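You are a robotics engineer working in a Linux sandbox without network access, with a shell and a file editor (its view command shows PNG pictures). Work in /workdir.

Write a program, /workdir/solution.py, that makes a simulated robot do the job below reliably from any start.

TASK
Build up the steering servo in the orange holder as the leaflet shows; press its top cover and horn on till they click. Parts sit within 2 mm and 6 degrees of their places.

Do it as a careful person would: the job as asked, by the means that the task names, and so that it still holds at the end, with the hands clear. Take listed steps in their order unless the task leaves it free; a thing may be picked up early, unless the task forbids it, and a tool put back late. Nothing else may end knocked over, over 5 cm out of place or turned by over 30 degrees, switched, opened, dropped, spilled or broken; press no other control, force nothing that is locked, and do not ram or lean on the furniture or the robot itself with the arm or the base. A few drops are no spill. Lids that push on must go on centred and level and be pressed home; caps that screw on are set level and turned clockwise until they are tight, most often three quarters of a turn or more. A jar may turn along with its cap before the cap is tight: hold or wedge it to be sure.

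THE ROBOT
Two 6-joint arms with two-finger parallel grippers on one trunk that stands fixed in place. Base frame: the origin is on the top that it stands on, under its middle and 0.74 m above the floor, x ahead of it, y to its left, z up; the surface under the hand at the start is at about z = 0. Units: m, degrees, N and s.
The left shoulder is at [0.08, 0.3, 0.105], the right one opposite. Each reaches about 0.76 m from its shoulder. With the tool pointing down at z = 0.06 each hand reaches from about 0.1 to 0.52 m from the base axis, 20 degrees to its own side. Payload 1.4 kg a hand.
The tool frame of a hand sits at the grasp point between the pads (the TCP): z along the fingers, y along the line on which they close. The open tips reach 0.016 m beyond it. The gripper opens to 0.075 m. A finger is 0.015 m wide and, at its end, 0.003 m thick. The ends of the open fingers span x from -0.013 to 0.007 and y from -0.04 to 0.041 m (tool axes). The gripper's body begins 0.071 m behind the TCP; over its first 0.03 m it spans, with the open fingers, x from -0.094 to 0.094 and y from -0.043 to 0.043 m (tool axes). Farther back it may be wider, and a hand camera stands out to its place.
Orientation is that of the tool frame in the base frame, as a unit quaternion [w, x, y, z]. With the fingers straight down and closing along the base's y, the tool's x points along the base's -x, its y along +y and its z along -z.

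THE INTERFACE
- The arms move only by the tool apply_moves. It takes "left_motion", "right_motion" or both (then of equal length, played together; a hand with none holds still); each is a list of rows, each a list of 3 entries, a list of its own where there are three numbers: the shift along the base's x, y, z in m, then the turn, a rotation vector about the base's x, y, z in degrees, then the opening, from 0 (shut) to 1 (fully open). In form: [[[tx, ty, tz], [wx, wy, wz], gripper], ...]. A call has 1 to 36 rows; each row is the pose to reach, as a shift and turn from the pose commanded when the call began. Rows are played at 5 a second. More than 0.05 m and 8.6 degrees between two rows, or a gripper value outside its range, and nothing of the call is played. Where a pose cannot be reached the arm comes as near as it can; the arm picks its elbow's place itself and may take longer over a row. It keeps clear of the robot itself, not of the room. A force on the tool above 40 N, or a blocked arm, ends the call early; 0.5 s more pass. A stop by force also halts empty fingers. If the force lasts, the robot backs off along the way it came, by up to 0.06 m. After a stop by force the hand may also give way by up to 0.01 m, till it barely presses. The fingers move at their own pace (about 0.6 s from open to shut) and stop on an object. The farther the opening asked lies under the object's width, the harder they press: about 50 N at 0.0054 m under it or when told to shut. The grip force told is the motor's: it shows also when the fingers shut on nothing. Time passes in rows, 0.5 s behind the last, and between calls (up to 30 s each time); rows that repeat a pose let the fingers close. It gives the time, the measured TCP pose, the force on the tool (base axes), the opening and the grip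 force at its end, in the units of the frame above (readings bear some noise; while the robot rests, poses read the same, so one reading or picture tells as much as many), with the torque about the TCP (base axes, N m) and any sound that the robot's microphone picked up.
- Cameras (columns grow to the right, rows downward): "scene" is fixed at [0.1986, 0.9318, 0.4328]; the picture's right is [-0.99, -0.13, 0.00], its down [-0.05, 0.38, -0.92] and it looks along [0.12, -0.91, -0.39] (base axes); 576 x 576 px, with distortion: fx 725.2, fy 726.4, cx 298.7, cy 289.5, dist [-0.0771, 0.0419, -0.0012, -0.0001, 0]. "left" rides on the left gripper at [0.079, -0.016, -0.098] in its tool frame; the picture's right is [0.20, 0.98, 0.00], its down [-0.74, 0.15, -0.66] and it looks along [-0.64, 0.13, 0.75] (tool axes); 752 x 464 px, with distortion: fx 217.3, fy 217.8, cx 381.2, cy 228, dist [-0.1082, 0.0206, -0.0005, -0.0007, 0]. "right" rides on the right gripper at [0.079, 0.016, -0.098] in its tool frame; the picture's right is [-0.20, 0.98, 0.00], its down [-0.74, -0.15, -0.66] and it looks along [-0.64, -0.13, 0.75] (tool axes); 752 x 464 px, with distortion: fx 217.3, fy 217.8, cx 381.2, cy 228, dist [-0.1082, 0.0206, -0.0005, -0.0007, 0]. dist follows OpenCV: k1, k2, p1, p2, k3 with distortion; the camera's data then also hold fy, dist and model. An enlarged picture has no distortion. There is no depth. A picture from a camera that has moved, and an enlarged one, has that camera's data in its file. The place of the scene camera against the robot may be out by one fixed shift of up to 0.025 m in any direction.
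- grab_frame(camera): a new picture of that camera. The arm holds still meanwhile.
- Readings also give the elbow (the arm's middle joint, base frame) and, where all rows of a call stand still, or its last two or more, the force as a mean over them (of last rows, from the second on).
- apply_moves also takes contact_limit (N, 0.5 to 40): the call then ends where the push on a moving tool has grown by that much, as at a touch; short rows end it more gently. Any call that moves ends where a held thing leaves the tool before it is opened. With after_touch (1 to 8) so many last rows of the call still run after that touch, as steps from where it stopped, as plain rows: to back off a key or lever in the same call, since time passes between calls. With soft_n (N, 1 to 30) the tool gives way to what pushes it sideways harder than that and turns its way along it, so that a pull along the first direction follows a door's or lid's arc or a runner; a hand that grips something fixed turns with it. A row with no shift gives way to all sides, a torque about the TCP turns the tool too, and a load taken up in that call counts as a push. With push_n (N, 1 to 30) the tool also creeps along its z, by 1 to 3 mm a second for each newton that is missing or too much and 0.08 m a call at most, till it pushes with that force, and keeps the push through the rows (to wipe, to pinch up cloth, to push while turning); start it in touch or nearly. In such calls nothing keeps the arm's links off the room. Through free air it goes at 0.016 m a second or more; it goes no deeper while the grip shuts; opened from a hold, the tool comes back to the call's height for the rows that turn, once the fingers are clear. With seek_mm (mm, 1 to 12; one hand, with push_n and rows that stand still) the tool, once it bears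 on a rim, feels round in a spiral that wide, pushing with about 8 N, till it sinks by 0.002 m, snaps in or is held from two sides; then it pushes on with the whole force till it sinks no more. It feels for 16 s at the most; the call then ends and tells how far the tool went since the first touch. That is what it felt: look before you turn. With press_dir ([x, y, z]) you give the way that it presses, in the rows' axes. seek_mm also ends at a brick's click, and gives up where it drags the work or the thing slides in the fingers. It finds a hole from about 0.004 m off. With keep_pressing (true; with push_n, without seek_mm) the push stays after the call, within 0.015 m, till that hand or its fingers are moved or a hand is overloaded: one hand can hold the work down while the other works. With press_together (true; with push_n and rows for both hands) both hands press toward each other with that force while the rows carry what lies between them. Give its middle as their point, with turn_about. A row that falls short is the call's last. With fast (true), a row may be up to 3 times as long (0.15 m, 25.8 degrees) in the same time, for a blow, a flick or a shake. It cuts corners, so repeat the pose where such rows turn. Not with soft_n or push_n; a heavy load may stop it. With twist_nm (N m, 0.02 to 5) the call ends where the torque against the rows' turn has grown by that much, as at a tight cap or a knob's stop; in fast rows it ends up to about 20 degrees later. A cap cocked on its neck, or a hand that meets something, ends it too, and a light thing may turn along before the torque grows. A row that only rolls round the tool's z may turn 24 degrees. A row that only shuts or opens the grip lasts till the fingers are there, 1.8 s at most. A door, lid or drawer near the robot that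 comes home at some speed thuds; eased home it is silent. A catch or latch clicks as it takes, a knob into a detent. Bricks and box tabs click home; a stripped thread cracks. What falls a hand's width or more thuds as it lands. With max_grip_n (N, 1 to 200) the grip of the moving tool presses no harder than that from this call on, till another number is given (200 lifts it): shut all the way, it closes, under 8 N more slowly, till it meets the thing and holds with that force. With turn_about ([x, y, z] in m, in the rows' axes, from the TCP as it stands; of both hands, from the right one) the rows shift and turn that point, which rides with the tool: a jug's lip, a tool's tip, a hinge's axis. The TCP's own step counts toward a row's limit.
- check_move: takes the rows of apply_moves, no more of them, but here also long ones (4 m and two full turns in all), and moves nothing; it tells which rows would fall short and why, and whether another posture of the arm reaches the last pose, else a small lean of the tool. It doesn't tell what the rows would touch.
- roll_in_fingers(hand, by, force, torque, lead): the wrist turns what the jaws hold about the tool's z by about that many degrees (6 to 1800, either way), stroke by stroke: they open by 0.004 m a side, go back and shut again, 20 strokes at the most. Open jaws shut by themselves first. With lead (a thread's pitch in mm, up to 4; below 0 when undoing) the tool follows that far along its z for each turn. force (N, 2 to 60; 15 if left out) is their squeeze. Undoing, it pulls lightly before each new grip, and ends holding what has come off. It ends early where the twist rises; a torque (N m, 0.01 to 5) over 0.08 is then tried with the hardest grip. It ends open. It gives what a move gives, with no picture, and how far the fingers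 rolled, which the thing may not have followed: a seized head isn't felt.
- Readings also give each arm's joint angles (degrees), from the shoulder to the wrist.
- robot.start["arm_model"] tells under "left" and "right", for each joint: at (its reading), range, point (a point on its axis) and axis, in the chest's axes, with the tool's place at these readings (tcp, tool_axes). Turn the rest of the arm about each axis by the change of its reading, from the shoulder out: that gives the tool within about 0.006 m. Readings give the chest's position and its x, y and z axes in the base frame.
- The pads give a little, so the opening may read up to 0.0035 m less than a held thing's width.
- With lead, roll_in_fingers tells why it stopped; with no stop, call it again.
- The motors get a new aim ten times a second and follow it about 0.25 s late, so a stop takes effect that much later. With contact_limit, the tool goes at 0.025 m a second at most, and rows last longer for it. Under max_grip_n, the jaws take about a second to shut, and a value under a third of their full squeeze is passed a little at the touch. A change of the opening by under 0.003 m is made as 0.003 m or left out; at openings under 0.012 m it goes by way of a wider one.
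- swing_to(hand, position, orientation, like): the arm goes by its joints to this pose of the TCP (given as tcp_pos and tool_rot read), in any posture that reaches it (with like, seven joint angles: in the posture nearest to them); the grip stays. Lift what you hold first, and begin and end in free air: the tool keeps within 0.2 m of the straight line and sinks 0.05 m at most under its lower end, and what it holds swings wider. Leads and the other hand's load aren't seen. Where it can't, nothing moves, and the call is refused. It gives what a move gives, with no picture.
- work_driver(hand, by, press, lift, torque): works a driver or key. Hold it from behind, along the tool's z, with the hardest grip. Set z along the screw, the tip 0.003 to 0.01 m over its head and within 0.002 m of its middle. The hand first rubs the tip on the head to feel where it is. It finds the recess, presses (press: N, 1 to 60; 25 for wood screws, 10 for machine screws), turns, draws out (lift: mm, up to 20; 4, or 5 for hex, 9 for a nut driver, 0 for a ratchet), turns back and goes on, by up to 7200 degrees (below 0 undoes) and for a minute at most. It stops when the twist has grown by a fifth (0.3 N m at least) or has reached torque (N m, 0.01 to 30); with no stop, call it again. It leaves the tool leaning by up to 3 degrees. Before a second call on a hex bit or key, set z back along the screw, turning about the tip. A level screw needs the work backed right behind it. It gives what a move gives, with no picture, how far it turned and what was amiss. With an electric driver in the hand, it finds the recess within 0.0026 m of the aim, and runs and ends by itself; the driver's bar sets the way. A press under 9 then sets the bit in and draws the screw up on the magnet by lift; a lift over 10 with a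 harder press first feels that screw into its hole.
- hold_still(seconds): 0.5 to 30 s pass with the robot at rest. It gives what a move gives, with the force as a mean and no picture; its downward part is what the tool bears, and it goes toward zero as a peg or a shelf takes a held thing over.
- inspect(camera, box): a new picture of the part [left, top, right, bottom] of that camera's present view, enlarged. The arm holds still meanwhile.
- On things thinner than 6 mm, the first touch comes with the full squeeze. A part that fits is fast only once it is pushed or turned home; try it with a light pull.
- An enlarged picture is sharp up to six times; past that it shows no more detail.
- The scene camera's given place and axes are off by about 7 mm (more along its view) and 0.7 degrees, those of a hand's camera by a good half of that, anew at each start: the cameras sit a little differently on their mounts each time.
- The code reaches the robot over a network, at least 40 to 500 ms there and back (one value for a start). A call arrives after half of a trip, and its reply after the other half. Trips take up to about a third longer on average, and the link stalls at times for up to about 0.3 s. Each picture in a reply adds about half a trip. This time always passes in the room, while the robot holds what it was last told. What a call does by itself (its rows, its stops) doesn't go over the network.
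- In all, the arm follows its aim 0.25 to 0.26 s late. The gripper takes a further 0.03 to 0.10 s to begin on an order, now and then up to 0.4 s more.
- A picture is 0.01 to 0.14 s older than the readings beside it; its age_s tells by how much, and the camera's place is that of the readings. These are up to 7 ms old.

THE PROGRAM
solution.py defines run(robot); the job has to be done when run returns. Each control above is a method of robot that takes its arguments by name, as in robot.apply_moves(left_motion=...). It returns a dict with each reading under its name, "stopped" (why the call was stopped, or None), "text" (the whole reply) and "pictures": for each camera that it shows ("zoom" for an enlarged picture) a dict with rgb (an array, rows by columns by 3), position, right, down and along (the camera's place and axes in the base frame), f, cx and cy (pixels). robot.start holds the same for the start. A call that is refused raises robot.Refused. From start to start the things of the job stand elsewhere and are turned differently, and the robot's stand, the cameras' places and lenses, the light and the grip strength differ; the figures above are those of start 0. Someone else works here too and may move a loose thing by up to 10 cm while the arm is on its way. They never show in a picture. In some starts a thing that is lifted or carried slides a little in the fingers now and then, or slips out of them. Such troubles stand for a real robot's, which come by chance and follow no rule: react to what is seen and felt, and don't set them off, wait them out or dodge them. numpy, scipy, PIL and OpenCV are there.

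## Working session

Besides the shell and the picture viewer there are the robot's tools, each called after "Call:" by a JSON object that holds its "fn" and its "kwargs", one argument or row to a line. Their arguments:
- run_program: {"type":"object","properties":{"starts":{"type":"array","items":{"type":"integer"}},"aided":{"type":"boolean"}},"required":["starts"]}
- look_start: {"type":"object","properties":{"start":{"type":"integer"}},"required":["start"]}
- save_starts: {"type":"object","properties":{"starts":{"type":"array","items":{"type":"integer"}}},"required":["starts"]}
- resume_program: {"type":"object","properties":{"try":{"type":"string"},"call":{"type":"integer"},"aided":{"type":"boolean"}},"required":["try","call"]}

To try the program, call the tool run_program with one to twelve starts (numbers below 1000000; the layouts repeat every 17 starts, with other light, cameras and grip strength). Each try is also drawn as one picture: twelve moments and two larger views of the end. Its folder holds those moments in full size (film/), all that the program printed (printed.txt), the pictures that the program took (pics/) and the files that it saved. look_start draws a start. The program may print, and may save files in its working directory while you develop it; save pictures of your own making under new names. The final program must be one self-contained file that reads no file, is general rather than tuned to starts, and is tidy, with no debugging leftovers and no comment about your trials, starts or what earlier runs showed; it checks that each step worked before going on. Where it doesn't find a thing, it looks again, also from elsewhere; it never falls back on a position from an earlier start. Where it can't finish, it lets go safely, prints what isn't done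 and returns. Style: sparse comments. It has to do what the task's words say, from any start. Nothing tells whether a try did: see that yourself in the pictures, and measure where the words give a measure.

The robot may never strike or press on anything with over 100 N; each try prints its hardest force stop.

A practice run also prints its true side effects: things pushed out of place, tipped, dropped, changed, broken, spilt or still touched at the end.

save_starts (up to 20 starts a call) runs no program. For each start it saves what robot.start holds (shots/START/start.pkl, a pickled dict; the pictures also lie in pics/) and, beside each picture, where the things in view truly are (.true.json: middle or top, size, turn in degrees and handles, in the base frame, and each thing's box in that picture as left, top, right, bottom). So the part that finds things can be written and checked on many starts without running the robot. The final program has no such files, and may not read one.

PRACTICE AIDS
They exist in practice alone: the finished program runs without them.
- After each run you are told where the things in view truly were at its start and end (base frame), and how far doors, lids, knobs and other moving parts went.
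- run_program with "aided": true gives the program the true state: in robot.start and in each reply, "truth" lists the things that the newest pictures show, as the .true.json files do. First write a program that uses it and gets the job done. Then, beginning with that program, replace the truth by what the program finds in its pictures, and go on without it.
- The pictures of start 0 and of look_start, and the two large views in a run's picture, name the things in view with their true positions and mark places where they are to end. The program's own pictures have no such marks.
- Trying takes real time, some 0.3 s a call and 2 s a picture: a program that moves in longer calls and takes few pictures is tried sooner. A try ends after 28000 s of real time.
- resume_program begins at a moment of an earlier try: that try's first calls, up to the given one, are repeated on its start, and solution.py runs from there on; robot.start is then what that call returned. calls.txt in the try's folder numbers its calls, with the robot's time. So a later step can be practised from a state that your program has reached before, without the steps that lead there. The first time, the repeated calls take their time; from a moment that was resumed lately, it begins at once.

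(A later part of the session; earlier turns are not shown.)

```bash
cd /workdir && cat src/c_arm.py src/d_parts.py
```

```text
# ---------------------------------------------------------------- the arms

DOWN = np.diag([-1.0, 1.0, -1.0])
TIP = 16.0
FULL_GAP = 75.0
WRIST_TO_TCP = np.array([44.0, 0.0, 166.3])
SHOULDER, UPPER_ARM, FOREARM, WRIST = np.array([20.0, 105.0]), 264.0, np.array([245.0, 60.0]), 74.0
JOINT_LOW = np.array([-145, -88, 2, -88, -88, -118])
JOINT_HIGH = np.array([145, 118, 175, 88, 88, 118])
FINGER_CUE = (-0.5, 3, -2)


def hand(p, yaw, lean=0):
    """A tool pose; the camera looks toward yaw, and lean swings the fingertips that way."""
    return frame(rot([0, 0, yaw]) @ rot([0, -lean, 0]) @ DOWN, p)


def finger_solids(gap):
    """Generous bounds of both fingers in the tool frame."""
    low = [(7.5, 0, 16.6), (7.5, 3.4, 16.6), (-3.5, 0, 16.6), (-3.5, 3.4, 16.6)]
    mid = [(7.5, 0, 0), (7.5, 6.5, 0), (-23, 0, 0), (-23, 6.5, 0)]
    high = [(7.5, 0, -40), (7.5, 32, -40), (-75, 0, -40), (-75, 20, -40)]
    return [(np.array(a + b) + [0, gap / 2, 0]) * [1, s, 1] for s in (-1, 1) for a, b in ((low, mid), (mid, high))]


def fingertips(gap):
    tip = np.array([(7, 0.06, 15.7), (7, 2.0, 16.35), (7, 3, 15.5), (-3.3, 0.06, 15.7), (7, 0, 0), (7, 5.77, 0), (-19, 0, 0)])
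    rest = Piece([(7, y, z) for y in (-60, 60) for z in (1, -30)])
    return [Piece((tip + [0, gap / 2, 0]) * [1, s, 1], FINGER_CUE, f'tip{s}') for s in (1, -1)] + [rest]


class Arm:
    """One arm. Its true pose is the read one corrected by joint offsets that are learnt from pictures."""

    SPREAD = np.array([1.5, 2, 2.5, 3, 3, 2, 12, 12, 8, 1.2, 1.2, 1.0, 0.4, 0.4, 0.3])

    def __init__(self, robot, side):
        self.robot, self.side = robot, side
        start = robot.start
        self.base = np.array(start['arm_model'][side]['point'][0][:2]) * 1e3 + np.array(start['chest position'][:2]) * 1e3
        self.error, self.cov = np.zeros(15), np.diag(self.SPREAD ** 2)
        self.take(start)
        self.aim, self.seen_at, self.grip = self.read, self.read, self.gap
        self.wide = Shot(start['pictures'][side])
        self.mount = inv(self.read) @ self.wide.told
        self.calibrated = self.oriented = self.prepared = self.clicked = False
        self.load = None

    def call(self, control, **arguments):
        try:
            reply = getattr(self.robot, control)(**arguments)
        except self.robot.Refused as refusal:
            raise Trouble(f'{control} was refused: {refusal}') from None
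        self.clicked |= any(word in str(reply.get('heard')) for word in ('snap', 'click'))
        return reply

    def take(self, reply):
        w, x, y, z = reply[self.side + '_tool_rot']
        self.read = frame(Rotation.from_quat([x, y, z, w]).as_matrix(), np.array(reply[self.side + '_tcp_pos']) * 1e3)
        self.gap = reply[self.side + '_opening'] * 1e3
        self.force = np.array(reply.get(self.side + '_mean force', reply[self.side + '_contact_force']))

    def joints(self, T):
        """Base azimuth, shoulder, elbow, wrist pitch, wrist swing and roll for a pose."""
        W = T[:3, 3] - T[:3, :3] @ WRIST_TO_TCP - [*self.base, 0]
        azimuth = np.degrees(np.arctan2(W[1], W[0]))
        M = rot([0, 0, -azimuth]) @ T[:3, :3] @ DOWN
        pitch, swing, roll = np.arctan2(M[0, 2], M[2, 2]), -np.arcsin(np.clip(M[1, 2], -1, 1)), np.arctan2(M[1, 0], M[1, 1])
        d = np.array([norm(W[:2]), W[2]]) + WRIST * np.array([np.sin(pitch), np.cos(pitch)]) - SHOULDER
        a, b = UPPER_ARM, norm(FOREARM)
        bend = np.arccos(np.clip((d @ d - a * a - b * b) / (2 * a * b), -1, 1))
        shoulder = np.arctan2(d[0], d[1]) - np.arctan2(b * np.sin(bend), a + b * np.cos(bend))
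        elbow = bend + np.arctan2(FOREARM[1], FOREARM[0])
        return np.r_[azimuth, np.degrees([shoulder, elbow, np.pi + pitch - shoulder - elbow, swing, roll])]

    def links(self, q):
        """The frames of the elbow, the wrist and the tool at these joint angles."""
        shoulder = flat(*self.base, 0, q[0]) @ frame(rot([0, q[1], 0]), (SHOULDER[0], 0, SHOULDER[1]))
        elbow = shoulder @ frame(rot([0, q[2] - 90, 0]), (0, 0, UPPER_ARM))
        wrist = elbow @ frame(rot([0, q[3] - 90, 0]), (FOREARM[0], 0, FOREARM[1]))
        R = rot([q[4], 0, 0]) @ rot([0, 0, q[5]]) @ DOWN
        return elbow, wrist, wrist @ frame(R, R @ WRIST_TO_TCP - [0, 0, WRIST])

    def true(self, q, error=None):
        e = self.error if error is None else error
        T = self.links(q + e[:6])[2]
        return frame(rot(e[12:]) @ T[:3, :3], T[:3, 3] + e[6:9] + e[9:12])

    def solve(self, T):
        """The joint readings at which the tool truly has this pose."""
        e = self.error
        return self.joints(frame(rot(-e[12:]) @ T[:3, :3], T[:3, 3] - e[6:9] - e[9:12])) - e[:6]

    def slack(self, T):
        """How far the joints are from their ends at this pose; below zero it is out of reach."""
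        q = self.solve(T)
        return min((q - JOINT_LOW).min(), (JOINT_HIGH - q).min(), (q[2] + self.error[2] - 22) / 2)

    @property
    def pose(self):
        return self.true(self.joints(self.read))

    @property
    def camera(self):
        return self.pose @ self.mount

    @property
    def lag(self):
        """How far the hand stays above its aim; it presses with about 0.7 N for each mm."""
        return self.read[2, 3] - self.aim[2, 3]

    @property
    def dropped(self):
        """Whether the fingers have shut where the load should be."""
        return self.load is not None and self.gap < self.load.width - self.load.give - 4

    def sees(self, T, P):
        """The share of these points that is in the picture at this pose of the hand; none if any is behind the camera."""
        x, y, z = carry(inv(T @ self.mount), P).T
        return np.mean(z > np.maximum(np.abs(x) / 1.8, np.abs(y) / 1.1)) * (z.min() > 20)

    def correct(self, fit, size, place, doubt):
        """Learns the arm's error from a thing seen near place, and returns the thing's best pose."""
        moved = twist(inv(self.seen_at) @ self.read)
        keep = np.r_[np.ones(9), np.full(6, np.exp(-norm(moved[:3]) / 120 - norm(moved[3:]) / 50))]
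        self.seen_at, self.error = self.read, self.error * keep
        play = np.r_[np.zeros(9), 0.6, 0.6, 0.4, 0.08, 0.08, 0.1]
        self.cov = self.cov * np.outer(keep, keep) + np.diag(self.SPREAD ** 2 * (1 - keep ** 2) + play ** 2)
        q, V = self.joints(self.read), np.diag(np.array(doubt, float) ** 2)
        ray = np.r_[fit.T[:3, 3] @ fit.T[:3, :3], 0, 0, 0]
        noise = 4 * fit.cov + np.outer(ray, ray) * (0.1 / size) ** 2 + np.diag([0.03] * 3 + [12 / size] * 3) ** 2

        def miss(e):
            return twist(inv(place) @ self.true(q, e) @ self.mount @ fit.T)

        e = self.error
        for _ in range(3):
            y = miss(e)
            H = np.array([miss(e + d) - y for d in np.eye(15) * 0.01]).T / 0.01
            S = inv(H @ self.cov @ H.T + V + noise)
            pull = S @ (y + H @ (self.error - e))
            e = self.error - self.cov @ H.T @ pull
        self.error, self.cov = e, self.cov - self.cov @ H.T @ S @ H @ self.cov
        return nudge(place, V @ pull)

    def play(self, poses, rest=1, **options):
        """Sends poses, as the motors would read them, as rows."""
        for k in range(0, len(poses), 30):
            part = poses[k:k + 30]
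            rows = [[list((T[:3, 3] - self.aim[:3, 3]) / 1e3), list(rotvec(T[:3, :3] @ self.aim[:3, :3].T)),
                     float(np.clip(self.grip / FULL_GAP, 0, 1))] for T in part]
            rows += rows[-1:] * (rest if k + 30 >= len(poses) else 0)
            reply = self.call('apply_moves', **{self.side + '_motion': rows}, **options)
            self.take(reply)
            hitch = reply['stopped'] or 'out of reach' in reply['text'] and f'the {self.side} arm cannot get there'
            self.aim = self.read if hitch else part[-1]
            if self.dropped:
                raise Trouble(f'the {self.load.name} slipped out of the fingers')
            if hitch:
                raise Trouble(hitch)

    def follow(self, way, pace=30.0, **options):
        """Goes through these joint readings in even rows."""
        poses, last = [], self.joints(self.aim)
        for q in way:
            ends = [self.links(last + (q - last) * t)[2] for t in np.linspace(0, 1, 5)]
            steps = np.array([twist(inv(a) @ b) for a, b in zip(ends, ends[1:])])
            n = int(4 * max(norm(steps[:, :3], axis=1).max() / pace, norm(steps[:, 3:], axis=1).max() / 7)) + 1
            poses += [self.links(last + (q - last) * (i + 1) / n)[2] for i in range(n)]
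            last = q
        self.play(poses, **options)

    def line(self, T, pace=10.0, **options):
        """Aims straight at a true pose."""
        A = self.true(self.joints(self.aim))
        d, w = T[:3, 3] - A[:3, 3], rotvec(T[:3, :3] @ A[:3, :3].T)
        n = int(max(norm(d) / pace, norm(w) / 6)) + 1
        way = [frame(rot(w * t) @ A[:3, :3], A[:3, 3] + d * t) for t in np.arange(1, n + 1) / n]
        self.play([self.links(self.solve(P))[2] for P in way], **options)

    def moved(self, d=(0, 0, 0), turn=(0, 0, 0)):
        """The aim, shifted and turned. Small turns only add play."""
        A = self.true(self.joints(self.aim))
        return frame(rot(np.multiply(turn, norm(turn) > 0.7)) @ A[:3, :3], A[:3, 3] + d)

    def step(self, d, turn=(0, 0, 0), **options):
        self.line(self.moved(d, turn), **options)

    def swoop(self, d, turn):
        """A step that ends from above, each joint from the same side every time, so that friction repeats itself."""
        T = self.moved(d, turn)
        q = self.solve(T)
        up = self.solve(raised(T, 8)) - q
        back = up + 0.6 * np.where(up < -0.01, -1, 1)
        self.follow([self.solve(self.moved((0, 0, max(d[2], 0) + 4)))] + [q + back * t for t in (1, 1, 0.75, 0.5, 0.25, 0)])

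    def toward(self, T):
        """The shift and the turn that are missing to a pose."""
        now = self.pose
        return T[:3, 3] - now[:3, 3], rotvec(T[:3, :3] @ now[:3, :3].T)

    def set_gap(self, gap, force=40):
        self.grip = gap
        self.play([self.aim], rest=3, max_grip_n=force)

    def settle(self):
        """In free air the hand comes to rest near its aim."""
        off = twist(inv(self.aim) @ self.read)
        if norm(off[:3]) > 10 or norm(off[3:]) > 3:
            self.aim = self.read
            raise Trouble(f'the {self.side} arm did not get through')

    def dress(self, pic):
        shot = Shot(pic)
        solids = finger_solids(self.gap) + [box(50, 70, -110, -40, x=-42)]
        if self.load:
            solids += [carry(self.load.held, P) for P in self.load.solids]
        shot.hidden = [shot.hull(inv(self.mount), P)[1] for P in solids]
        return shot

    def snap(self):
        return self.dress(self.call('grab_frame', camera=self.side)['pictures'][self.side])

    def zoom(self, points, margin):
        """An enlarged picture of these points in the tool frame."""
        wide, C = self.wide, carry(inv(self.mount), points)
        uv = wide.project(np.eye(4), C)
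        pad = margin * wide.f[0] / max(C[:, 2].mean(), 50)
        size = np.array([wide.w, wide.h])
        low, high = np.clip(uv.min(0) - pad, 0, size), np.clip(uv.max(0) + pad, 0, size)
        half = size / 2 * np.clip(((high - low) / size).max(), 1 / 6, 0.7)
        mid = np.clip((low + high) / 2, half, size - half)
        corners = [int(v) for v in np.r_[mid - half, mid + half]]
        return self.dress(self.call('inspect', camera=self.side, box=corners)['pictures']['zoom'])

    def calibrate(self):
        """Finds where the camera truly sits, from the fingertips."""
        model = fingertips(self.gap)
        shot = self.zoom(np.r_[model[0].P[:4], model[1].P[:4]], 12)
        shot.hidden, told = [], inv(self.mount)
        poses = slide(shot, [shifted(told, (0, 0, z)) for z in range(-16, 17, 2)], model, shot.f[0] * 0.09, 30)
        fits = [Fit(shot, T, model, (9, 9, 9, 0.6, 0.3, 0.6), (8, 5, 3, 2, 2), told) for T in foremost(poses, 4)]
        fit = max(fits, key=lambda f: f.quality)
        if len(fit.share) == 2 and min(fit.share.values()) > 0.8:
            self.mount, self.calibrated = inv(fit.T), True


# ---------------------------------------------------------------- the things on the bench

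DARK, LIGHT, RED, NOT_RED, NOT_MAT = (-1, 0, 0), (1, 0, 0), (0, 1.5, -1.5), (0, -2, 0), (0.3, 3, -1.5)
FLOOR, RIM, DECK = 6.0, 24.0, 38.0
MIDDLE_PIN, OUTPUT_PIN = -1.0, 16.0
PEG_SEAT, LENGTH = 20.0, 66.0


class Thing:
    """model: its outlines; solids: convex bounds; paint: points and their colours; marks: colour, place and size of a patch."""

    def __init__(self, name, model, solids, paint=(), marks=(), period=360):
        self.name, self.model, self.solids, self.paint, self.marks, self.period = name, model, solids, paint, marks, period
        self.points = np.concatenate(solids)
        self.size = np.ptp(self.points, axis=0).max()
        self.planes = [np.unique(ConvexHull(P).equations.round(3), axis=0) for P in solids]
        self.turns = np.arange(0, period, min(9, period / 4)) if period else (0,)
        self.pose, self.last, self.pegged = None, None, False

    @property
    def tumbled(self):
        return self.pose is not None and tilt(self.pose) > 4

    def lose(self, where):
        self.pose, self.last, self.pegged = None, where[:3, 3] * [1, 1, 0], False

    def distance(self, P, floor=-10):
        """The least distance from these points to what stands out over the height floor."""
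        local = carry(inv(self.pose), P)
        tall = [E for E, S in zip(self.planes, self.solids) if S[:, 2].max() + self.pose[2, 3] > floor + 3]
        return min([(local @ E[:, :3].T + E[:, 3]).max(1).min() for E in tall] + [1e3])


class Part(Thing):
    """A piece of the servo.

    across, height, force: how it is gripped; seat: its x and z on the case; mouth: the z at which it meets its guide;
    rough: its outlines from any side; rests: the tilts at which it lies still; give: how far a light grip squashes it.
    """

    def __init__(self, *looks, across, height, force, seat, mouth, rough, rests,
                 peg=None, leeway=0, period=360, clicks=False, give=0):
        super().__init__(*looks, period=period)
        self.across, self.height, self.force, self.seat, self.mouth = across, height, force, seat, mouth
        self.rough, self.rests, self.peg, self.leeway, self.clicks, self.give = rough, rests, peg, leeway, clicks, give
        self.boxy, self.pegged, self.held, self.tried = period == 360, peg is not None, None, []
        self.middle = (self.points.min(0) + self.points.max(0)) / 2
        self.detail, self.stroke, self.width = 1.6 if self.boxy else 3, mouth - seat[1], across

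    def widths(self, pose):
        """The widths by which it can be taken. A box on its side or its back is taken by its ends."""
        if self.boxy and (abs(pose[2, 1]) > abs(pose[2, 0]) + 0.35 or tilt(pose) > 135):
            return [LENGTH]
        return [self.across, LENGTH] if self.boxy and tilt(pose) < 4 else [self.across]

    def bottom(self, pose):
        return carry(pose, self.points)[:, 2].min()

    def gripped(self, gap):
        """Its outlines between fingers with this gap."""
        squash = [1, min((gap + 0.8) / self.width, 1) if self.give else 1, 1]
        return [p.but(P=carry(inv(self.held), carry(self.held, p.P) * squash)) for p in self.model]

    def yaw(self, pose, width):
        """The yaw of a hand that closes squarely on this width; None if any will do."""
        x, y, _ = pose[:3, 0 if width == LENGTH else 1] if self.boxy else np.cross(pose[:3, 2], (0, 0, 1))
        return np.degrees(np.arctan2(-x, y)) if np.hypot(x, y) > (0.2 if self.boxy else 0.8) else None

    def attitudes(self):
        """Ways in which it may lie, each with whether it would rest so on a flat top."""
        if self.boxy:
            tips = [(t, 0, 0) for t in range(0, 360, 30)] + [(0, -25, 0), (0, 25, 0)]
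        else:
            tips = [(t, 0, 0) for t in (0, 20, 45, 70, 90, 110, 140, 160, 180) if self.period or t <= 90]
        return [(rot([0, 0, a]) @ rot(v), v[0] in self.rests and not v[1])
                for v in tips for a in range(0, 360, 15 if self.boxy else 20 if v[0] % 180 else 360)]


def make_holder():
    body = box(38.7, 21.6, FLOOR, RIM)
    screws = [Piece(np.r_[ring(3.26, FLOOR, x, y), ring(2, FLOOR + 1.5, x, y)], DARK, 'screws')
              for x in (-55.5, 55.5) for y in (-33.2, 33.2)]
    model = [Piece(rect(38.7, 21.6, RIM), LIGHT, 'rim', either=True, face=1, weight=0.5),
             Piece(body, (0, 1.5, 1.5), 'frame'), *screws, Piece(box(62.44, 40.09, FLOOR - 1.4, FLOOR, 0.8, 0.7, 0.7), NOT_MAT, 'plate')]
    paint = [(np.r_[grid(range(-36, 37, 12), (-19, 19), [21]), grid((-36, 36), (-7, 7), [21])], 'orange'),
             (np.r_[grid((-57, 57), (-24, 0, 24), [FLOOR]), grid((-45, 45), (-35, 35), [FLOOR])], 'grey')]
    return Thing('holder', model, [body, box(62.5, 40, 0, FLOOR)], paint, [('orange', (0, 0, 18), 60)], 180)


def make_block():
    slab = box(80, 50, 2.4, 12, 1.5, 1, 1)
    pegs = grid((-52, 0, 52), (-26, 26), [12])
    model = [Piece(drum(12.6, z, 47 if (x, y) == (0, -26) else 30, x, y)) for x, y, z in pegs] + [Piece(slab, NOT_MAT, 'slab')]
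    paint = [(np.r_[grid(range(-75, 76, 25), (-45, 45), [12]), grid((-75, -26, 26, 75), (-20, 0, 20), [12])], 'other'),
             (grid((-75, -26, 26, 75), (-44, 0, 44), [12]), 'grey'),
             (np.r_[grid(range(-80, 81, 40), (-62, 62), [6]), grid((-92, 92), (-40, 0, 40), [6])], 'mat')]
    marks = [('brass', (-52, -26, 24), 23), ('green', (52, 26, 23), 13)]
    return Thing('peg block', model, [slab] + [drum(6, z, 22.5, x, y)[::6] for x, y, z in pegs], paint, marks)


def make_leaflet():
    def face(xs, heights):
        return np.array([(x, -93 + 151 * h, 265 * h) for x in xs for h in heights])

    along = range(-200, 201, 25)
    paint = [(face(along, (0.025, 0.05)), 'pale'), (face((-203, -70, 70, 203), np.linspace(0.05, 0.95, 7)), 'pale'),
             (face(along[::2], (0.04, 0.1, 0.2, 0.35)), 'other'),
             (grid(along, (-104, -116), [0]), 'mat'), (grid((-240, -222, 222, 240), (-95, -75), [0]), 'mat')]
    return Thing('leaflet', [], [np.r_[face((-210, 210), (0, 1)), grid((-210, 210), [100], [0])]], paint)


def make_mast():
    mast = Thing('mast', [], [drum(55, 0, 45), np.r_[ring(45, 45), ring(25, 150)], drum(25, 0, 900)])
    mast.pose = np.eye(4)
    return mast


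def make_pedestal(base):
    pedestal = Thing('pedestal', [], [box(60, 120, 0, 32), drum(56, 0, 172)])
    pedestal.pose = flat(*base)
    return pedestal


def case_model(sunk):
    """The case's outlines, less what lies under the height sunk."""
    pins = [Piece(np.r_[drum(r, DECK, DECK + 21 - 0.8 * r, x), ring(0.8 * r, DECK + 21 - 0.35 * r, x), ring(0.4 * r, DECK + 21, x)],
                  NOT_RED, 'pins', weight=0.3, above=DECK + 7) for r, x in ((1.55, MIDDLE_PIN), (2.05, OUTPUT_PIN))]
    studs = [Piece(drum(2.6, DECK, DECK + 2.5, x, y)) for x in (-28.5, 28.5) for y in (-11, 11)]
    return [*pins, Piece(drum(3.6, DECK, DECK + 5, -15.6)), Piece(ring(7.24, DECK, -15.6), NOT_RED, 'motor', face=1), *studs,
            Piece(box(32.95, 15.92, 12.5, DECK, 1.6, 1.6, 0.3), RED, 'body', glossy=True, above=sunk),
            Piece(box(32.95, 15.92, 0, 12.5, 1.6, 0.3, 1.6), (-0.5, 0, -1), 'foot', glossy=True, above=sunk)]


def make_case():
    paint = [(grid((-29, -6, 8, 29), (-12, 12), [DECK]), 'red'), (grid((-25, 0, 25), [0], [15]), 'other'),
             (np.r_[grid((-42, 42), (-10, 10), [20]), grid((-20, 20), (-27, 27), [20])], 'mat')]
    return Part('case', case_model(-1), [box(33, 16, 0, DECK), box(10.5, 2, DECK, 59.5, x=8)], paint, [('red', (0, 0, 28), 62)],
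                across=32, height=27, force=40, seat=(0, 0), mouth=RIM - FLOOR, rough=case_model(-1), rests=(0, 90, 180, 270))


def make_cover():
    grey = (-0.3, 4, -3)
    top = [Piece(ring(4.66, 28.85, OUTPUT_PIN), LIGHT, 'bore', either=True, face=1, weight=0.5),
           Piece(ring(8.94, 28.8, OUTPUT_PIN), NOT_RED, 'inner', face=1, weight=0.4),
           Piece(drum(12.94, 28.7, 29.1, OUTPUT_PIN), (0, 2, 0), 'outer', face=1)]
    body = Piece(box(33, 15.8, 0, 28.7, 4, 2.1), grey, 'body', weight=0.7)
    model = [*top, *[Piece(box(5, 13, 2, 9, x=x)) for x in (-37.5, 37.5)], body]
    rough = [*top, body, *[Piece(box(4.5, 12, 4, 7, x=x), grey, 'lugs') for x in (-37.5, 37.5)],
             Piece(rect(31, 14, 0, 2), DARK, 'mouth', face=-1, weight=0.7)]
    paint = [(ring(11, 29, OUTPUT_PIN, n=10), 'red'), (grid((-29, -15, 0), (-12, 12), [27]), 'dark'), (grid((-25, 0), [0], [8]), 'other')]
    return Part('top cover', model, [box(33, 16, 0, 29), box(42, 12, 4, 7)], paint, [('red', (OUTPUT_PIN, 0, 29), 22)],
                across=32, height=17, force=45, seat=(0, DECK), mouth=DECK + 40.5, rough=rough, rests=(0, 90, 180, 270), clicks=True)


def make_gear(name, colour, cue, cogs, radius, thick, tall, bore, hub, **fitting):
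    shaft = tall > 2 * radius
    hole = Piece(ring(bore, tall), LIGHT, 'bore', either=True, face=1, weight=2)
    model = [hole, Piece(drum(hub, thick, tall)), Piece(teeth(cogs, radius + 0.5, thick), LIGHT, 'teeth', either=True, face=1, loop=True)]
    faces = [Piece(ring(radius + 0.4, z), LIGHT, 'face', either=True, face=face, weight=0.5) for z, face in ((thick, 1), (0, -1))]
    rough = [hole, Piece(drum(4 if shaft else hub, thick, tall), LIGHT, 'hub', either=True, weight=1 if shaft else 0.5), faces[0],
             Piece(drum(radius + 0.8, 0, thick), cue, 'disc', either=shaft), faces[1],
             Piece(ring(2.1 if shaft else bore, 0), DARK, 'bore', face=-1, weight=2)]
    paint = [(ring(8, thick, n=10), colour), (ring(18, 0, n=10), 'mat')]
    return Part(name, model, [drum(radius + 1.1, 0, thick), drum(hub, thick, tall)], paint, [(colour, (0, 0, thick), 23)],
                across=2 * radius, height=thick / 2, force=20, mouth=DECK + 21, rough=rough, rests=(0, 110 if shaft else 180),
                leeway=15, period=360 / cogs, **fitting)


def make_ring(name, model, thick, colour, patch, **fitting):
    """A ring that is the same either way up."""
    rough = model + [p.but(P=p.P * [1, 1, 0], face=-1) for p in model if p.face]
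    paint = [(ring(6, thick - 1, n=8), colour), (ring(20, 0, n=10), 'mat')]
    return Part(name, model, [drum(8, 0, thick)], paint, [(colour, (0, 0, thick - 1), patch)], across=16, mouth=DECK + 40.5,
                rough=rough, rests=(0, 90), leeway=180, period=0, **fitting)


def make_horn():
    bore, disc = Piece(ring(3.75, 11), DARK, 'bore', face=1), Piece(drum(14, 6.15, 11), (0, -1, -1.5), 'disc')
    holes = [Piece(ring(1.22, 11, x, y, 16), DARK, 'holes', face=1) for x, y, _ in ring(10.58, 0, n=8)]
    rough = [Piece(ring(3.75, 11), LIGHT, 'bore', either=True, face=1, weight=1.5), disc,
             Piece(drum(7, 0, 6), LIGHT, 'hub', either=True, weight=0.5), Piece(ring(3.9, 0), DARK, 'bore', face=-1, weight=1.5)]
    paint = [(ring(7, 11, n=8), 'blue'), (ring(20, 0, n=10), 'mat')]
    return Part('horn', [bore, *holes, disc], [drum(14, 6, 11), drum(7, 0, 6)], paint, [('blue', (0, 0, 9), 28)], across=28, height=8,
                force=40, seat=(OUTPUT_PIN, DECK + 33), mouth=DECK + 40.5, rough=rough, rests=(0, 180), period=45, clicks=True)


def make_parts():
    """All parts, in the leaflet's order."""
    bearing = [Piece(ring(5.29, 5), (0, 2, 2), 'inner', face=1), Piece(ring(6.77, 5), (0, -2, -2), 'outer', face=1),
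               Piece(np.r_[drum(8, 0.6, 4.4), ring(7.5, 5)], LIGHT, 'race', either=True, weight=0.4)]
    seal = [Piece(ring(5.24, 4), LIGHT, 'lip', either=True, face=1, weight=0.4),
            Piece(np.r_[drum(8, 1.3, 2.85), ring(6.6, 0), ring(6.9, 4)], NOT_RED, 'rim')]
    return [
        make_case(),
        make_gear('white gear', 'pale', (1, 1, 0), 39, 11, 4, 9, 1.72, 5.6, peg=(52, -26), seat=(MIDDLE_PIN, DECK)),
        make_gear('brass gear', 'brass', (0, 2, 2), 41, 11.5, 4, 9.2, 2.17, 5.6, peg=(-52, -26), seat=(OUTPUT_PIN, DECK + 4.5)),
        make_gear('black gear', 'dark', (-1, 1, -1), 41, 11.5, 4, 10.1, 1.68, 6.1, peg=(-52, 26), seat=(MIDDLE_PIN, DECK + 9)),
        make_gear('output gear', 'grey', (1, 3, -1.5), 39, 11, 5, 27, 1.08, 5.2, peg=(0, -26), seat=(OUTPUT_PIN, DECK + 13.5)),
        make_ring('ball bearing', bearing, 5, 'other', 17, height=2.5, force=20, peg=(0, 26), seat=(OUTPUT_PIN, DECK + 21.2)),
        make_cover(),
        make_ring('dust seal', seal, 4, 'green', 13, height=1.2, force=12, peg=(52, 26), seat=(OUTPUT_PIN, DECK + 29), give=3),
        make_horn()]


class View:
    """A wide picture from a hand."""

    def __init__(self, arm):
        self.arm, self.q, self.shot = arm, arm.joints(arm.read), arm.snap()
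        self.colours = self.shot.colours()

    @property
    def camera(self):
        return self.arm.true(self.q) @ self.arm.mount

    def patches(self, thing):
        """Spots where a patch of the right colour and size lies, each with the patch's place on the thing."""
        camera = self.camera
        for colour, mark, size in thing.marks:
            _, _, stats, middles = cv2.connectedComponentsWithStats(np.uint8(self.colours[colour] > 0.9))
            for area, uv in zip(stats[1:, cv2.CC_STAT_AREA], middles[1:]):
                if area >= 8:
                    p, across, down = self.shot.ground(camera, uv + [[0, 0], [1, 0], [0, 1]], mark[2])
                    slant = (camera[2, 3] - p[2]) / norm(camera[:3, 3] - p)
                    if slant > 0.35 and 0.45 < np.sqrt(area * norm(np.cross(across - p, down - p)) * slant ** 0.5) / size < 1.35:
                        yield p, np.array(mark, float)

    def guesses(self, thing):
        """Likely poses of a thing, the best first."""
        near, yaws = grid(range(-12, 13, 3), range(-12, 13, 3), [0]), np.arange(0, thing.period if thing.period > 90 else 1, 4)
        found = [agreement([self], thing, p + near, yaws, mark) for p, mark in self.patches(thing)]
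        return [T for score, T in sorted(found, key=lambda f: -f[0]) if score > 0.72]

    def cover(self, spots, P):
        """For each spot, the share of these points round it at which something hides the mat."""
        return (sample(self.colours['other'], self.shot.project(inv(self.camera), spots[:, None] + P)) > 0.9).mean(1)


def agreement(views, thing, spots, yaws, mark=(0, 0, 0)):
    """The pose, of all these spots and yaws, at which the thing's colours agree best with the views."""
    turns, score = np.array([rot([0, 0, a]).T for a in yaws]), np.zeros((len(spots), len(yaws)))
    for view, (P, colour), k in itertools.product(views, thing.paint, range(0, len(spots), 100)):
        uv = view.shot.project(inv(view.camera), spots[k:k + 100, None, None] + (P - mark) @ turns)
        score[k:k + 100] += sample(view.colours[colour], uv).mean(-1) / len(thing.paint) / len(views)
    i, j = np.unravel_index(cv2.blur(score, (3, 1)).argmax(), score.shape)
    return score[i, j], flat(*spots[i], yaws[j]) @ frame(None, -np.array(mark))


Finding = collections.namedtuple('Finding', 'merit quality place pose')


def recognise(part, looks, p, reach):
    """The pose near p, of all in which a part may lie, that fits these pictures and their cameras best."""
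    attitudes, findings = part.attitudes(), []
    slid = [slide(shot, [inv(camera) @ frame(R, p - R @ part.middle) for R, _ in attitudes], part.rough, reach * part.detail, 20)
            for shot, camera in looks]
    scores = [sum(s[i][0] for s in slid) * (1 + 0.15 * rests) for i, (_, rests) in enumerate(attitudes)]
    for i in np.argsort(scores)[-12:]:
        R, rests = attitudes[i]
        slant = 8 if not rests else 1 if abs(R[2, 2]) > 0.99 else 4
        fits = [Fit(shot, s[i][1], part.rough, (8, 8, 8, slant, slant, 8), (6, 4, 3, 2, 2)) for (shot, _), s in zip(looks, slid)]
        seen = [camera @ fit.T for (_, camera), fit in zip(looks, fits)]
        places = [carry(T, part.middle) for T in seen]
        rays = [m - camera[:3, 3] for m, (_, camera) in zip(places, looks)]
        trust = [np.eye(3) - 0.97 * np.outer(r, r) / (r @ r) for r in rays]
        place = np.linalg.solve(sum(trust), sum(W @ m for W, m in zip(trust, places)))
        R = Rotation.from_matrix([T[:3, :3] for T in seen]).mean().as_matrix()
        spread = np.mean([(m - place) @ W @ (m - place) / 50 + (tilt(frame(R.T) @ T) / 20) ** 2 for W, m, T in zip(trust, places, seen)])
        quality = np.mean([fit.quality * (fit.count >= 15) for fit in fits]) / (1 + spread)
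        merit = np.mean([fit.merit for fit in fits]) * (1 + 0.15 * rests) / (1 + spread)
        findings.append(Finding(merit, quality, place, frame(R, place - R @ part.middle)))
    return max(findings, key=lambda f: f.merit)
```

```bash
cd /workdir && cat src/e_bench.py
```

```text
# ---------------------------------------------------------------- finding things and getting about

CRUISE = 135.0
LEANS = (0, 8, 16, 24, 32, 40)
ASIDE = ((0, 0, 0), (-45, 0, 0), (45, 0, 0), (0, 45, 0), (0, -45, 0), (-90, 0, 0))
FIXED, NEAR, LOOSE = (0.02, 0.02, 0.02, 0.01, 0.01, 0.01), (3, 3, 0.2, 0.1, 0.1, 5), (60, 60, 0.4, 0.2, 0.2, 30)
BODY = np.r_[grid((-80, -35, 10), (-66, -22, 22, 66), (-45, -70)), grid((-80, -35, 10, 55), (-43, 0, 43), (-71, -101)),
             grid([95], (-35, 0, 35), [-84]), grid((60, 105), (-35, 0, 35), (-100, -135)),
             ring(45, -130, -44, n=8), ring(45, -200, -44, n=8)]


def finger_points(gap):
    """Points on the outside of the fingers, in the tool frame."""
    z = np.r_[np.arange(TIP, 0, -4), np.arange(0, -41, -8)]
    far, thick = -3.3 - 1.25 * (TIP - z), np.interp(-z, (-TIP, 0, 40), (3, 6, 30))
    finger = np.concatenate([np.c_[7 + (far - 7) * t, gap / 2 + thick * u, z] for t in (0, 0.5, 1) for u in (0, 1 - t / 2)])
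    return np.r_[finger, finger * [1, -1, 1]]


def azimuth(arm, p):
    """The direction from an arm's base to a point."""
    return np.degrees(np.arctan2(p[1] - arm.base[1], p[0] - arm.base[0]))


def column(arm, T, top=CRUISE):
    """Poses from T up to the height top, leaning outward only as far as the arm needs."""
    inward, enough = rot([0, 0, azimuth(arm, T[:3, 3])])[:, 1], min(arm.slack(T), 6) - 1
    poses = []
    for p in np.linspace(T[:3, 3], np.maximum(T[:3, 3], (-1e4, -1e4, top)), 4):
        leaning = (frame(rot(-inward * lean) @ T[:3, :3], p) for lean in range(0, 31, 3))
        poses.append(next((P for P in leaning if arm.slack(P) > enough), frame(T[:3, :3], p)))
    return poses


class Bench:
    """What is known of the bench, and how the arms look at it and move over it."""

    def __init__(self, robot):
        self.arms = [Arm(robot, side) for side in ('left', 'right')]
        self.holder, self.block, self.leaflet, self.mast = make_holder(), make_block(), make_leaflet(), make_mast()
        self.fixtures = [self.leaflet, self.mast] + [make_pedestal(arm.base) for arm in self.arms]
        self.parts = make_parts()
        self.case, self.fitted = self.parts[0], []

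    @property
    def things(self):
        return [t for t in [self.holder, self.block] + self.fixtures + self.parts if t.pose is not None]

    def seat(self, part):
        if part is self.case:
            return raised(self.holder.pose, FLOOR)
        return self.case.pose @ flat(part.seat[0], 0, part.seat[1])

    def home(self, part):
        return self.block.pose @ flat(*part.peg, PEG_SEAT)

    def support(self, p):
        """The height of what lies under a point."""
        tops = [(self.case, (33, 16), FLOOR + DECK)] * bool(self.fitted) + [(self.holder, (62, 40), FLOOR), (self.block, (80, 50), 12.0)]
        return next((top for thing, half, top in tops
                     if thing.pose is not None and (np.abs(carry(inv(thing.pose), p)[:2]) < half).all()), 0.0)

    def perch(self, arm, direction):
        return hand(carry(flat(*arm.base, 0, direction), (180, 0, 175)), direction, 10)

    def outward(self, arm):
        return 1 if arm.side == 'left' else -1

    def park(self, arm):
        T = self.perch(arm, 15 * self.outward(arm))
        if norm(T[:3, 3] - arm.pose[:3, 3]) > 20:
            self.travel(arm, T)

    def take_turn(self, arm):
        """Gets the other arm out of the way."""
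        for other in self.arms:
            if other is not arm:
                self.park(other)

    def clearance(self, arm, q, gap, spare=(), floor=-10):
        """The least distance from the arm at these joint readings to the mat and to all but the spared things."""
        (elbow, wrist, _), T = arm.links(q), arm.true(q)
        P = np.r_[finger_points(gap), BODY]
        if arm.load and arm.load not in spare:
            P = np.r_[P, carry(arm.load.held, arm.load.points[::4])]
        P, forearm = carry(T, P), np.linspace(elbow[:3, 3], wrist[:3, 3], 6)
        gaps = [carry(T, BODY)[:, 2].min() - 4]
        for thing in self.things:
            if thing in (self.leaflet, self.mast):
                gaps += [thing.distance(P) - 6, thing.distance(forearm) - 45]
            elif thing not in spare and thing is not arm.load:
                gaps.append(thing.distance(P, floor))
        return min(gaps)

    def comfort(self, arm, T, gap, spare=(), floor=-10, lift=25):
        """The least margin, of the joints and to other things, at a pose and on the way up from it, which is straight at first."""
        slack = 2 * min(arm.slack(T), arm.slack(raised(T, lift))) - 6
        if slack < 0:
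            return slack - 10
        poses = [T] + column(arm, raised(T, lift))[::3]
        return min(slack, 12, 2 * arm.slack(poses[-1]) - 2, *(self.clearance(arm, arm.solve(P), gap, spare, floor) for P in poses))

    def in_sight(self, arm, T, p, thing):
        """Whether, from this pose of the hand, nothing else stands before a thing at a point."""
        ray = (T @ arm.mount)[:3, 3] - p
        ray = p + np.arange(25, 101, 10)[:, None] * ray / norm(ray)
        return all(other.distance(ray) > 5 for other in self.things if other is not thing)

    def room(self, arm, way, steps):
        """The least clearance, and the least height of the hand, along a way through these joint readings."""
        qs = np.concatenate([np.linspace(a, b, steps + 1)[1:] for a, b in zip(way, way[1:])])
        return min(self.clearance(arm, q, arm.gap) for q in qs), min(arm.true(q)[2, 3] for q in qs)

    def rise(self, arm, top=CRUISE):
        if arm.pose[2, 3] < top - 10:
            arm.follow([arm.solve(T) for T in column(arm, arm.moved((0, 0, arm.lag)), top)[1:]], pace=20)

    def travel(self, arm, T):
        """Goes up, over and down to a pose, by a way that is free."""
        self.rise(arm)
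        start, end = arm.joints(arm.aim), arm.solve(T)
        tucked = [np.r_[q[0], arm.solve(self.perch(arm, q[0]))[1:4], 0, q[5]] for q in (start, end)]
        ways = [[end], [np.r_[end[0], start[1:]], end], [np.r_[start[0], end[1:]], end], [*tucked, end]]
        arm.follow(max(ways, key=lambda way: min(20, *np.subtract(self.room(arm, [start] + way, 8), (0, 95)))))
        arm.settle()

    def ferry(self, arm, T):
        """Carries the load to a pose by the lowest way that is free."""
        under = arm.pose[2, 3] - arm.load.bottom(arm.pose @ arm.load.held)
        for top in under + np.array([50, 70, 90]):
            clearance, height = self.room(arm, [arm.solve(column(arm, arm.pose, top)[-1]), arm.solve(T)], 24)
            if clearance > 12 and height > under + 40:
                self.rise(arm, top)
                arm.follow([arm.solve(T)], pace=20)
                return arm.settle()
        self.travel(arm, column(arm, T)[-1])
        arm.line(T, pace=15)

    def prepare(self, arm):
        """Makes way for an arm. At its first use it finds its fingertips and the holder."""
        self.take_turn(arm)
        for _ in () if arm.calibrated and (arm.oriented or arm.prepared) else self.views([arm]):
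            if arm.calibrated and (self.holder.pose is None or self.locate(arm, self.holder, FIXED)):
                break
        if not arm.calibrated:
            raise Trouble(f'the {arm.side} camera cannot make out the fingertips')
        arm.prepared = True

    def views(self, arms=None):
        """Wide pictures over the whole bench, from one arm after the other."""
        for arm in arms or self.arms:
            self.take_turn(arm)
            arm.grip = FULL_GAP
            for direction in (-10, -35, -60, -85, 25):
                T = self.perch(arm, direction * self.outward(arm))
                if self.clearance(arm, arm.solve(T), FULL_GAP) > 15:
                    self.travel(arm, T)
                    if not arm.calibrated:
                        arm.calibrate()
                    yield View(arm)

    def lookouts(self, p, rolls, leans=LEANS, part=None):
        """Brings an open hand over a point, turned in one way after the other; only where a part there would be in sight."""
        arms = sorted(self.arms, key=lambda arm: norm(arm.base - p[:2]) - 100 * arm.oriented)
        for roll in rolls:
            for arm, aside, lean in itertools.product(arms, ASIDE, leans):
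                yaw = azimuth(arm, p) + roll
                T = hand(carry(flat(p[0], p[1], CRUISE, yaw), aside), yaw, lean)
                shown = arm.sees(T, p + ring(25, 0, n=8)) == 1 and (not part or self.in_sight(arm, T, p, part))
                if shown and self.comfort(arm, T, FULL_GAP, lift=0) > 2:
                    self.prepare(arm)
                    arm.grip = FULL_GAP
                    self.travel(arm, T)
                    yield arm
                    break

    def measure(self, arm, thing, guess, reach, turns, hiding=()):
        """Fits a thing's outlines in an enlarged picture, less what these solids hide; None if they do not fit."""
        if not arm.sees(arm.pose, carry(guess, thing.points)):
            return None
        shot = arm.zoom(carry(inv(arm.pose) @ guess, thing.points), reach + 3)
        shot.hidden += [shot.hull(inv(arm.camera), P)[1] for P in hiding]
        slant = 0.3 + 3 * np.sqrt(np.trace(arm.cov[:6, :6]) / np.sum(Arm.SPREAD[:6] ** 2))
        fit = match(shot, [inv(arm.camera) @ guess], thing.model, reach, turns, slant)
        lean = tilt(inv(guess) @ arm.camera @ fit.T)
        return fit if fit.quality > 0.55 and fit.count >= 25 and lean < 2 + 2 * slant else None

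    def sight(self, arm, thing, guess=None, reach=4.0, turns=(0,), doubt=LOOSE):
        """Looks closely for a thing near a pose; a good fit places the thing and corrects the arm."""
        if thing.tumbled:
            return self.track(arm, thing, reach + 2)
        guess = thing.pose if guess is None else guess
        hiding = [carry(part.pose, P) for part in self.fitted for P in part.solids] if thing is self.holder else ()
        fit = self.measure(arm, thing, guess, reach, turns, hiding)
        if fit and self.taken(thing, arm.camera @ fit.T):
            return None
        if fit:
            place = thing.pose if doubt is FIXED else level(arm.camera @ fit.T, guess[2, 3])
            thing.pose = level(arm.correct(fit, thing.size, place, doubt), guess[2, 3])
            arm.oriented |= thing is self.holder
            for part in self.parts:
                if part.pegged and thing is self.block:
                    part.pose = self.home(part)
        return fit

    def screened(self, view, p):
        """Whether a point lies in or behind something that stands on the bench for good."""
        ray = np.linspace(view.camera[:3, 3], p, 60)
        return any(thing.pose is not None and thing.distance(ray) < 0 for thing in self.fixtures)

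    def taken(self, part, pose):
        """Whether a part seen here would rather be another one."""
        return part in self.parts and any(other is not part and other.pose is not None and abs(other.across - part.across) < 2
                                          and (np.abs(other.pose[:3, 3] - pose[:3, 3]) < (8, 8, 4 if other in self.fitted else 40)).all()
                                          for other in self.parts)

    def spot(self, view, thing, doubt=LOOSE):
        """Looks closely at what could be the thing, standing upright, in a wide picture."""
        for guess in view.guesses(thing)[:3]:
            if self.screened(view, guess[:3, 3]) or self.taken(thing, guess):
                continue
            if doubt is FIXED:
                guess = flat(*guess[:3, 3], heading(thing.pose))
            elif thing in self.parts:
                guess = raised(guess, self.support(guess[:3, 3]))
            turns = thing.turns if thing in self.parts else np.arange(-8, 9, 4)
            if self.sight(view.arm, thing, guess, 20, turns, doubt):
                return True
        return False

    def locate(self, arm, thing, doubt=LOOSE):
        """Finds a thing from where the arm is: near its known place, else anywhere in view."""
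        fit = self.sight(arm, thing, None, 25 if arm.oriented else 50, (-4, 0, 4), doubt)
        return fit or not thing.tumbled and self.spot(View(arm), thing, doubt)

    def orient(self, arm, p):
        """Corrects the arm by the holder and the block, if they are near a point."""
        for thing, doubt, reach in ((self.holder, FIXED, 260), (self.block, LOOSE, 150)):
            if thing.pose is not None and norm(thing.pose[:2, 3] - p[:2]) < reach and arm.sees(arm.pose, carry(thing.pose, thing.points)):
                self.locate(arm, thing, doubt)

    def seated(self, arm, part, seat):
        """Counts a part as fitted if it is seen to sit on its seat."""
        top = part.seat[1] + part.points[:, 2].max()
        shaft = [carry(self.case.pose, drum(4.3, top, part.mouth, OUTPUT_PIN))] if DECK + 25 < top < part.mouth > DECK + 30 else []
        thing = Thing(part.name, case_model(RIM - FLOOR + 1), part.solids) if part is self.case else part
        fit = self.measure(arm, thing, seat, 6, part.turns if part.period < 45 else (0,), shaft)
        if not fit or part is self.case and fit.quality < 0.75:
            return False
        seen = arm.camera @ fit.T
        ray = seen[:3, 3] - arm.camera[:3, 3]
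        miss, ray = seen[:3, 3] - seat[:3, 3], ray / norm(ray)
        across = miss - ray * (miss[:2] @ ray[:2]) / (ray[:2] @ ray[:2] + 0.05)
        if norm(across[:2]) > 2 or across[2] > 2.5 or miss[2] > 1.5 + 100 / part.size:
            return False
        part.pose = level(seen, FLOOR) if part is self.case else seat
        self.fitted.append(part)
        return True

    def peek(self, arm, part, p):
        """A coarse picture of a spot, less the other loose parts, with its camera."""
        shot, T = arm.zoom(carry(inv(arm.pose), [p]), part.size / 2 + 28), inv(arm.camera)
        for other in self.parts:
            if other is not part and other.pose is not None and other not in self.fitted and norm(other.pose[:2, 3] - p[:2]) < 70:
                shot.hidden += [shot.hull(T @ other.pose, P)[1] for P in other.solids]
        return shot.shrunk(min(1, part.detail * norm(carry(T, p)) / shot.f[0])), arm.camera

    def track(self, arm, part, reach):
        """Looks closely for a part that lies askew."""
        shot, camera = self.peek(arm, part, carry(part.pose, part.middle))
        fit = match(shot, [inv(camera) @ part.pose], part.rough, reach, slant=4)
        if fit.quality > 0.5 and fit.count >= 15:
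            part.pose = arm.correct(fit, 5, part.pose, (2, 2, 2, 4, 4, 4))
            return fit

    def examine(self, part, p):
        """What is seen of a part near a point from three sides."""
        looks = []
        for arm in self.lookouts(p, (0, 80, -80), LEANS[2:] + LEANS[:2], part):
            self.orient(arm, p)
            looks.append(self.peek(arm, part, p))
        return recognise(part, looks, recognise(part, looks, p, 20).place, 5) if looks else Finding(0, 0, p, None)

    def lay(self, part, finding):
        """The pose of a part that was found, made level and put on what lies under it if it nearly is."""
        R = finding.pose[:3, :3]
        if not part.period and tilt(R) > 90:
            R = R @ rot([180, 0, 0])
        if tilt(R) < 9:
            R = rot([0, 0, heading(R)])
        pose = frame(R, finding.place - R @ part.middle)
        over = part.bottom(pose) - self.support(finding.place)
        return raised(pose, -over if over < 7 else 0)

    def comb(self, arm, part, count):
        """Looks for a lost part on its seat, on its peg and at so many of the spots round about where the mat is hidden."""
        self.orient(arm, part.last)
        if not part.clicks and norm(self.seat(part)[:2, 3] - part.last[:2]) < 40 and self.seated(arm, part, self.seat(part)):
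            return True
        if part.peg and norm(self.home(part)[:2, 3] - part.last[:2]) < 40 and self.sight(arm, part, self.home(part), 4, part.turns, NEAR):
            part.pegged = True
            return True
        view, spots = View(arm), part.last + sorted(grid(range(-280, 281, 28), range(-280, 281, 28), [0]), key=norm)
        spots[:, 2] = [self.support(p) + part.middle[2] for p in spots]
        spots = spots[view.cover(spots, grid(range(-12, 13, 3), range(-12, 13, 3), [0])) > 0.05]
        spots = itertools.islice((p for p in spots if not self.screened(view, p)), count)
        findings = [recognise(part, [self.peek(arm, part, p)], p, 20) for p in spots]
        findings = [f for f in findings if f.quality > 0.45 and f.merit > (20 if count < 30 else 9) and not self.taken(part, f.pose)]
        for _ in range(3):
            if not findings:
                break
            best = max(findings, key=lambda f: f.merit)
            findings = [f for f in findings if norm(f.place[:2] - best.place[:2]) > 15]
            found = self.examine(part, best.place)
            if found.quality > 0.54 and found.merit > (27 if count < 50 else 20) and not self.taken(part, found.pose):
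                part.pose = self.lay(part, found)
                return True
        return False

    def search(self, things):
        for thing in things:
            if thing.pose is None and thing.last is not None:
                for arm, count in zip(self.lookouts(thing.last, (0, 75, -75)), (14, 40, 70)):
                    if self.comb(arm, thing, count) if thing in self.parts else self.spot(View(arm), thing):
                        break
        missing = [thing for thing in things if thing.pose is None]
        for view in self.views() if missing else ():
            missing = [thing for thing in missing if not self.spot(view, thing)]
            if not missing:
                break
        if missing:
            raise Trouble('cannot find the ' + ', the '.join(thing.name for thing in missing))

    def survey(self):
        """Finds everything. The hands swing outward before they draw in, as one may stand close behind the leaflet."""
        for arm in self.arms:
            arm.grip, q = FULL_GAP, arm.joints(arm.read)
            q[0] += 12 * self.outward(arm) * (abs(q[0]) < 30)
            arm.follow([q, arm.solve(self.perch(arm, q[0]))])
        seen = []
        for view in self.views():
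            seen.append(view)
            for thing in (self.holder, self.block):
                if thing.pose is None:
                    self.spot(view, thing)
            if len(seen) >= 5 and self.holder.pose is not None:
                break
        self.leaflet.pose = agreement(seen, self.leaflet, grid(range(250, 851, 15), range(-510, 511, 15), [0]), np.arange(-180, 1, 5))[1]
        self.adjust_leaflet(seen)
        self.search([self.holder, self.block] + [part for part in self.parts if not part.peg])
        self.adjust_leaflet(seen + [View(self.read_holder())])

    def adjust_leaflet(self, views):
        T, near = self.leaflet.pose, range(-30, 31, 3)
        self.leaflet.pose = agreement(views, self.leaflet, T[:3, 3] + grid(near, near, [0]), heading(T) + np.arange(-8, 9))[1]

    def read_holder(self):
        """Turns the holder's x toward OUTPUT: its lettering is then on the side of -y. Gives the arm that read it."""
        for arm in self.lookouts(self.holder.pose[:3, 3], (60, -60, 90, -90, 0)):
            fit = self.locate(arm, self.holder) and self.sight(arm, self.holder)
            if fit:
                ink = [self.ink(fit, side) for side in (-1, 1)]
                if max(ink) > 0.06 and min(ink) < max(ink) / 3:
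                    self.holder.pose = self.holder.pose @ flat(0, 0, 0, 0 if ink[0] > ink[1] else 180)
                    return arm
        raise Trouble('cannot read the holder')

    def ink(self, fit, side):
        uv = fit.shot.project(fit.T, grid(np.arange(-35, 35, 0.25), side * np.arange(27, 35, 0.25), [FLOOR]))
        strip = sample(fit.shot.ch, uv.reshape(280, -1, 2))[..., 0]
        marks = cv2.morphologyEx(strip, cv2.MORPH_BLACKHAT, np.ones((9, 9))) > 0.15
        return np.mean(marks.ravel() & fit.shot.shows(uv))
```

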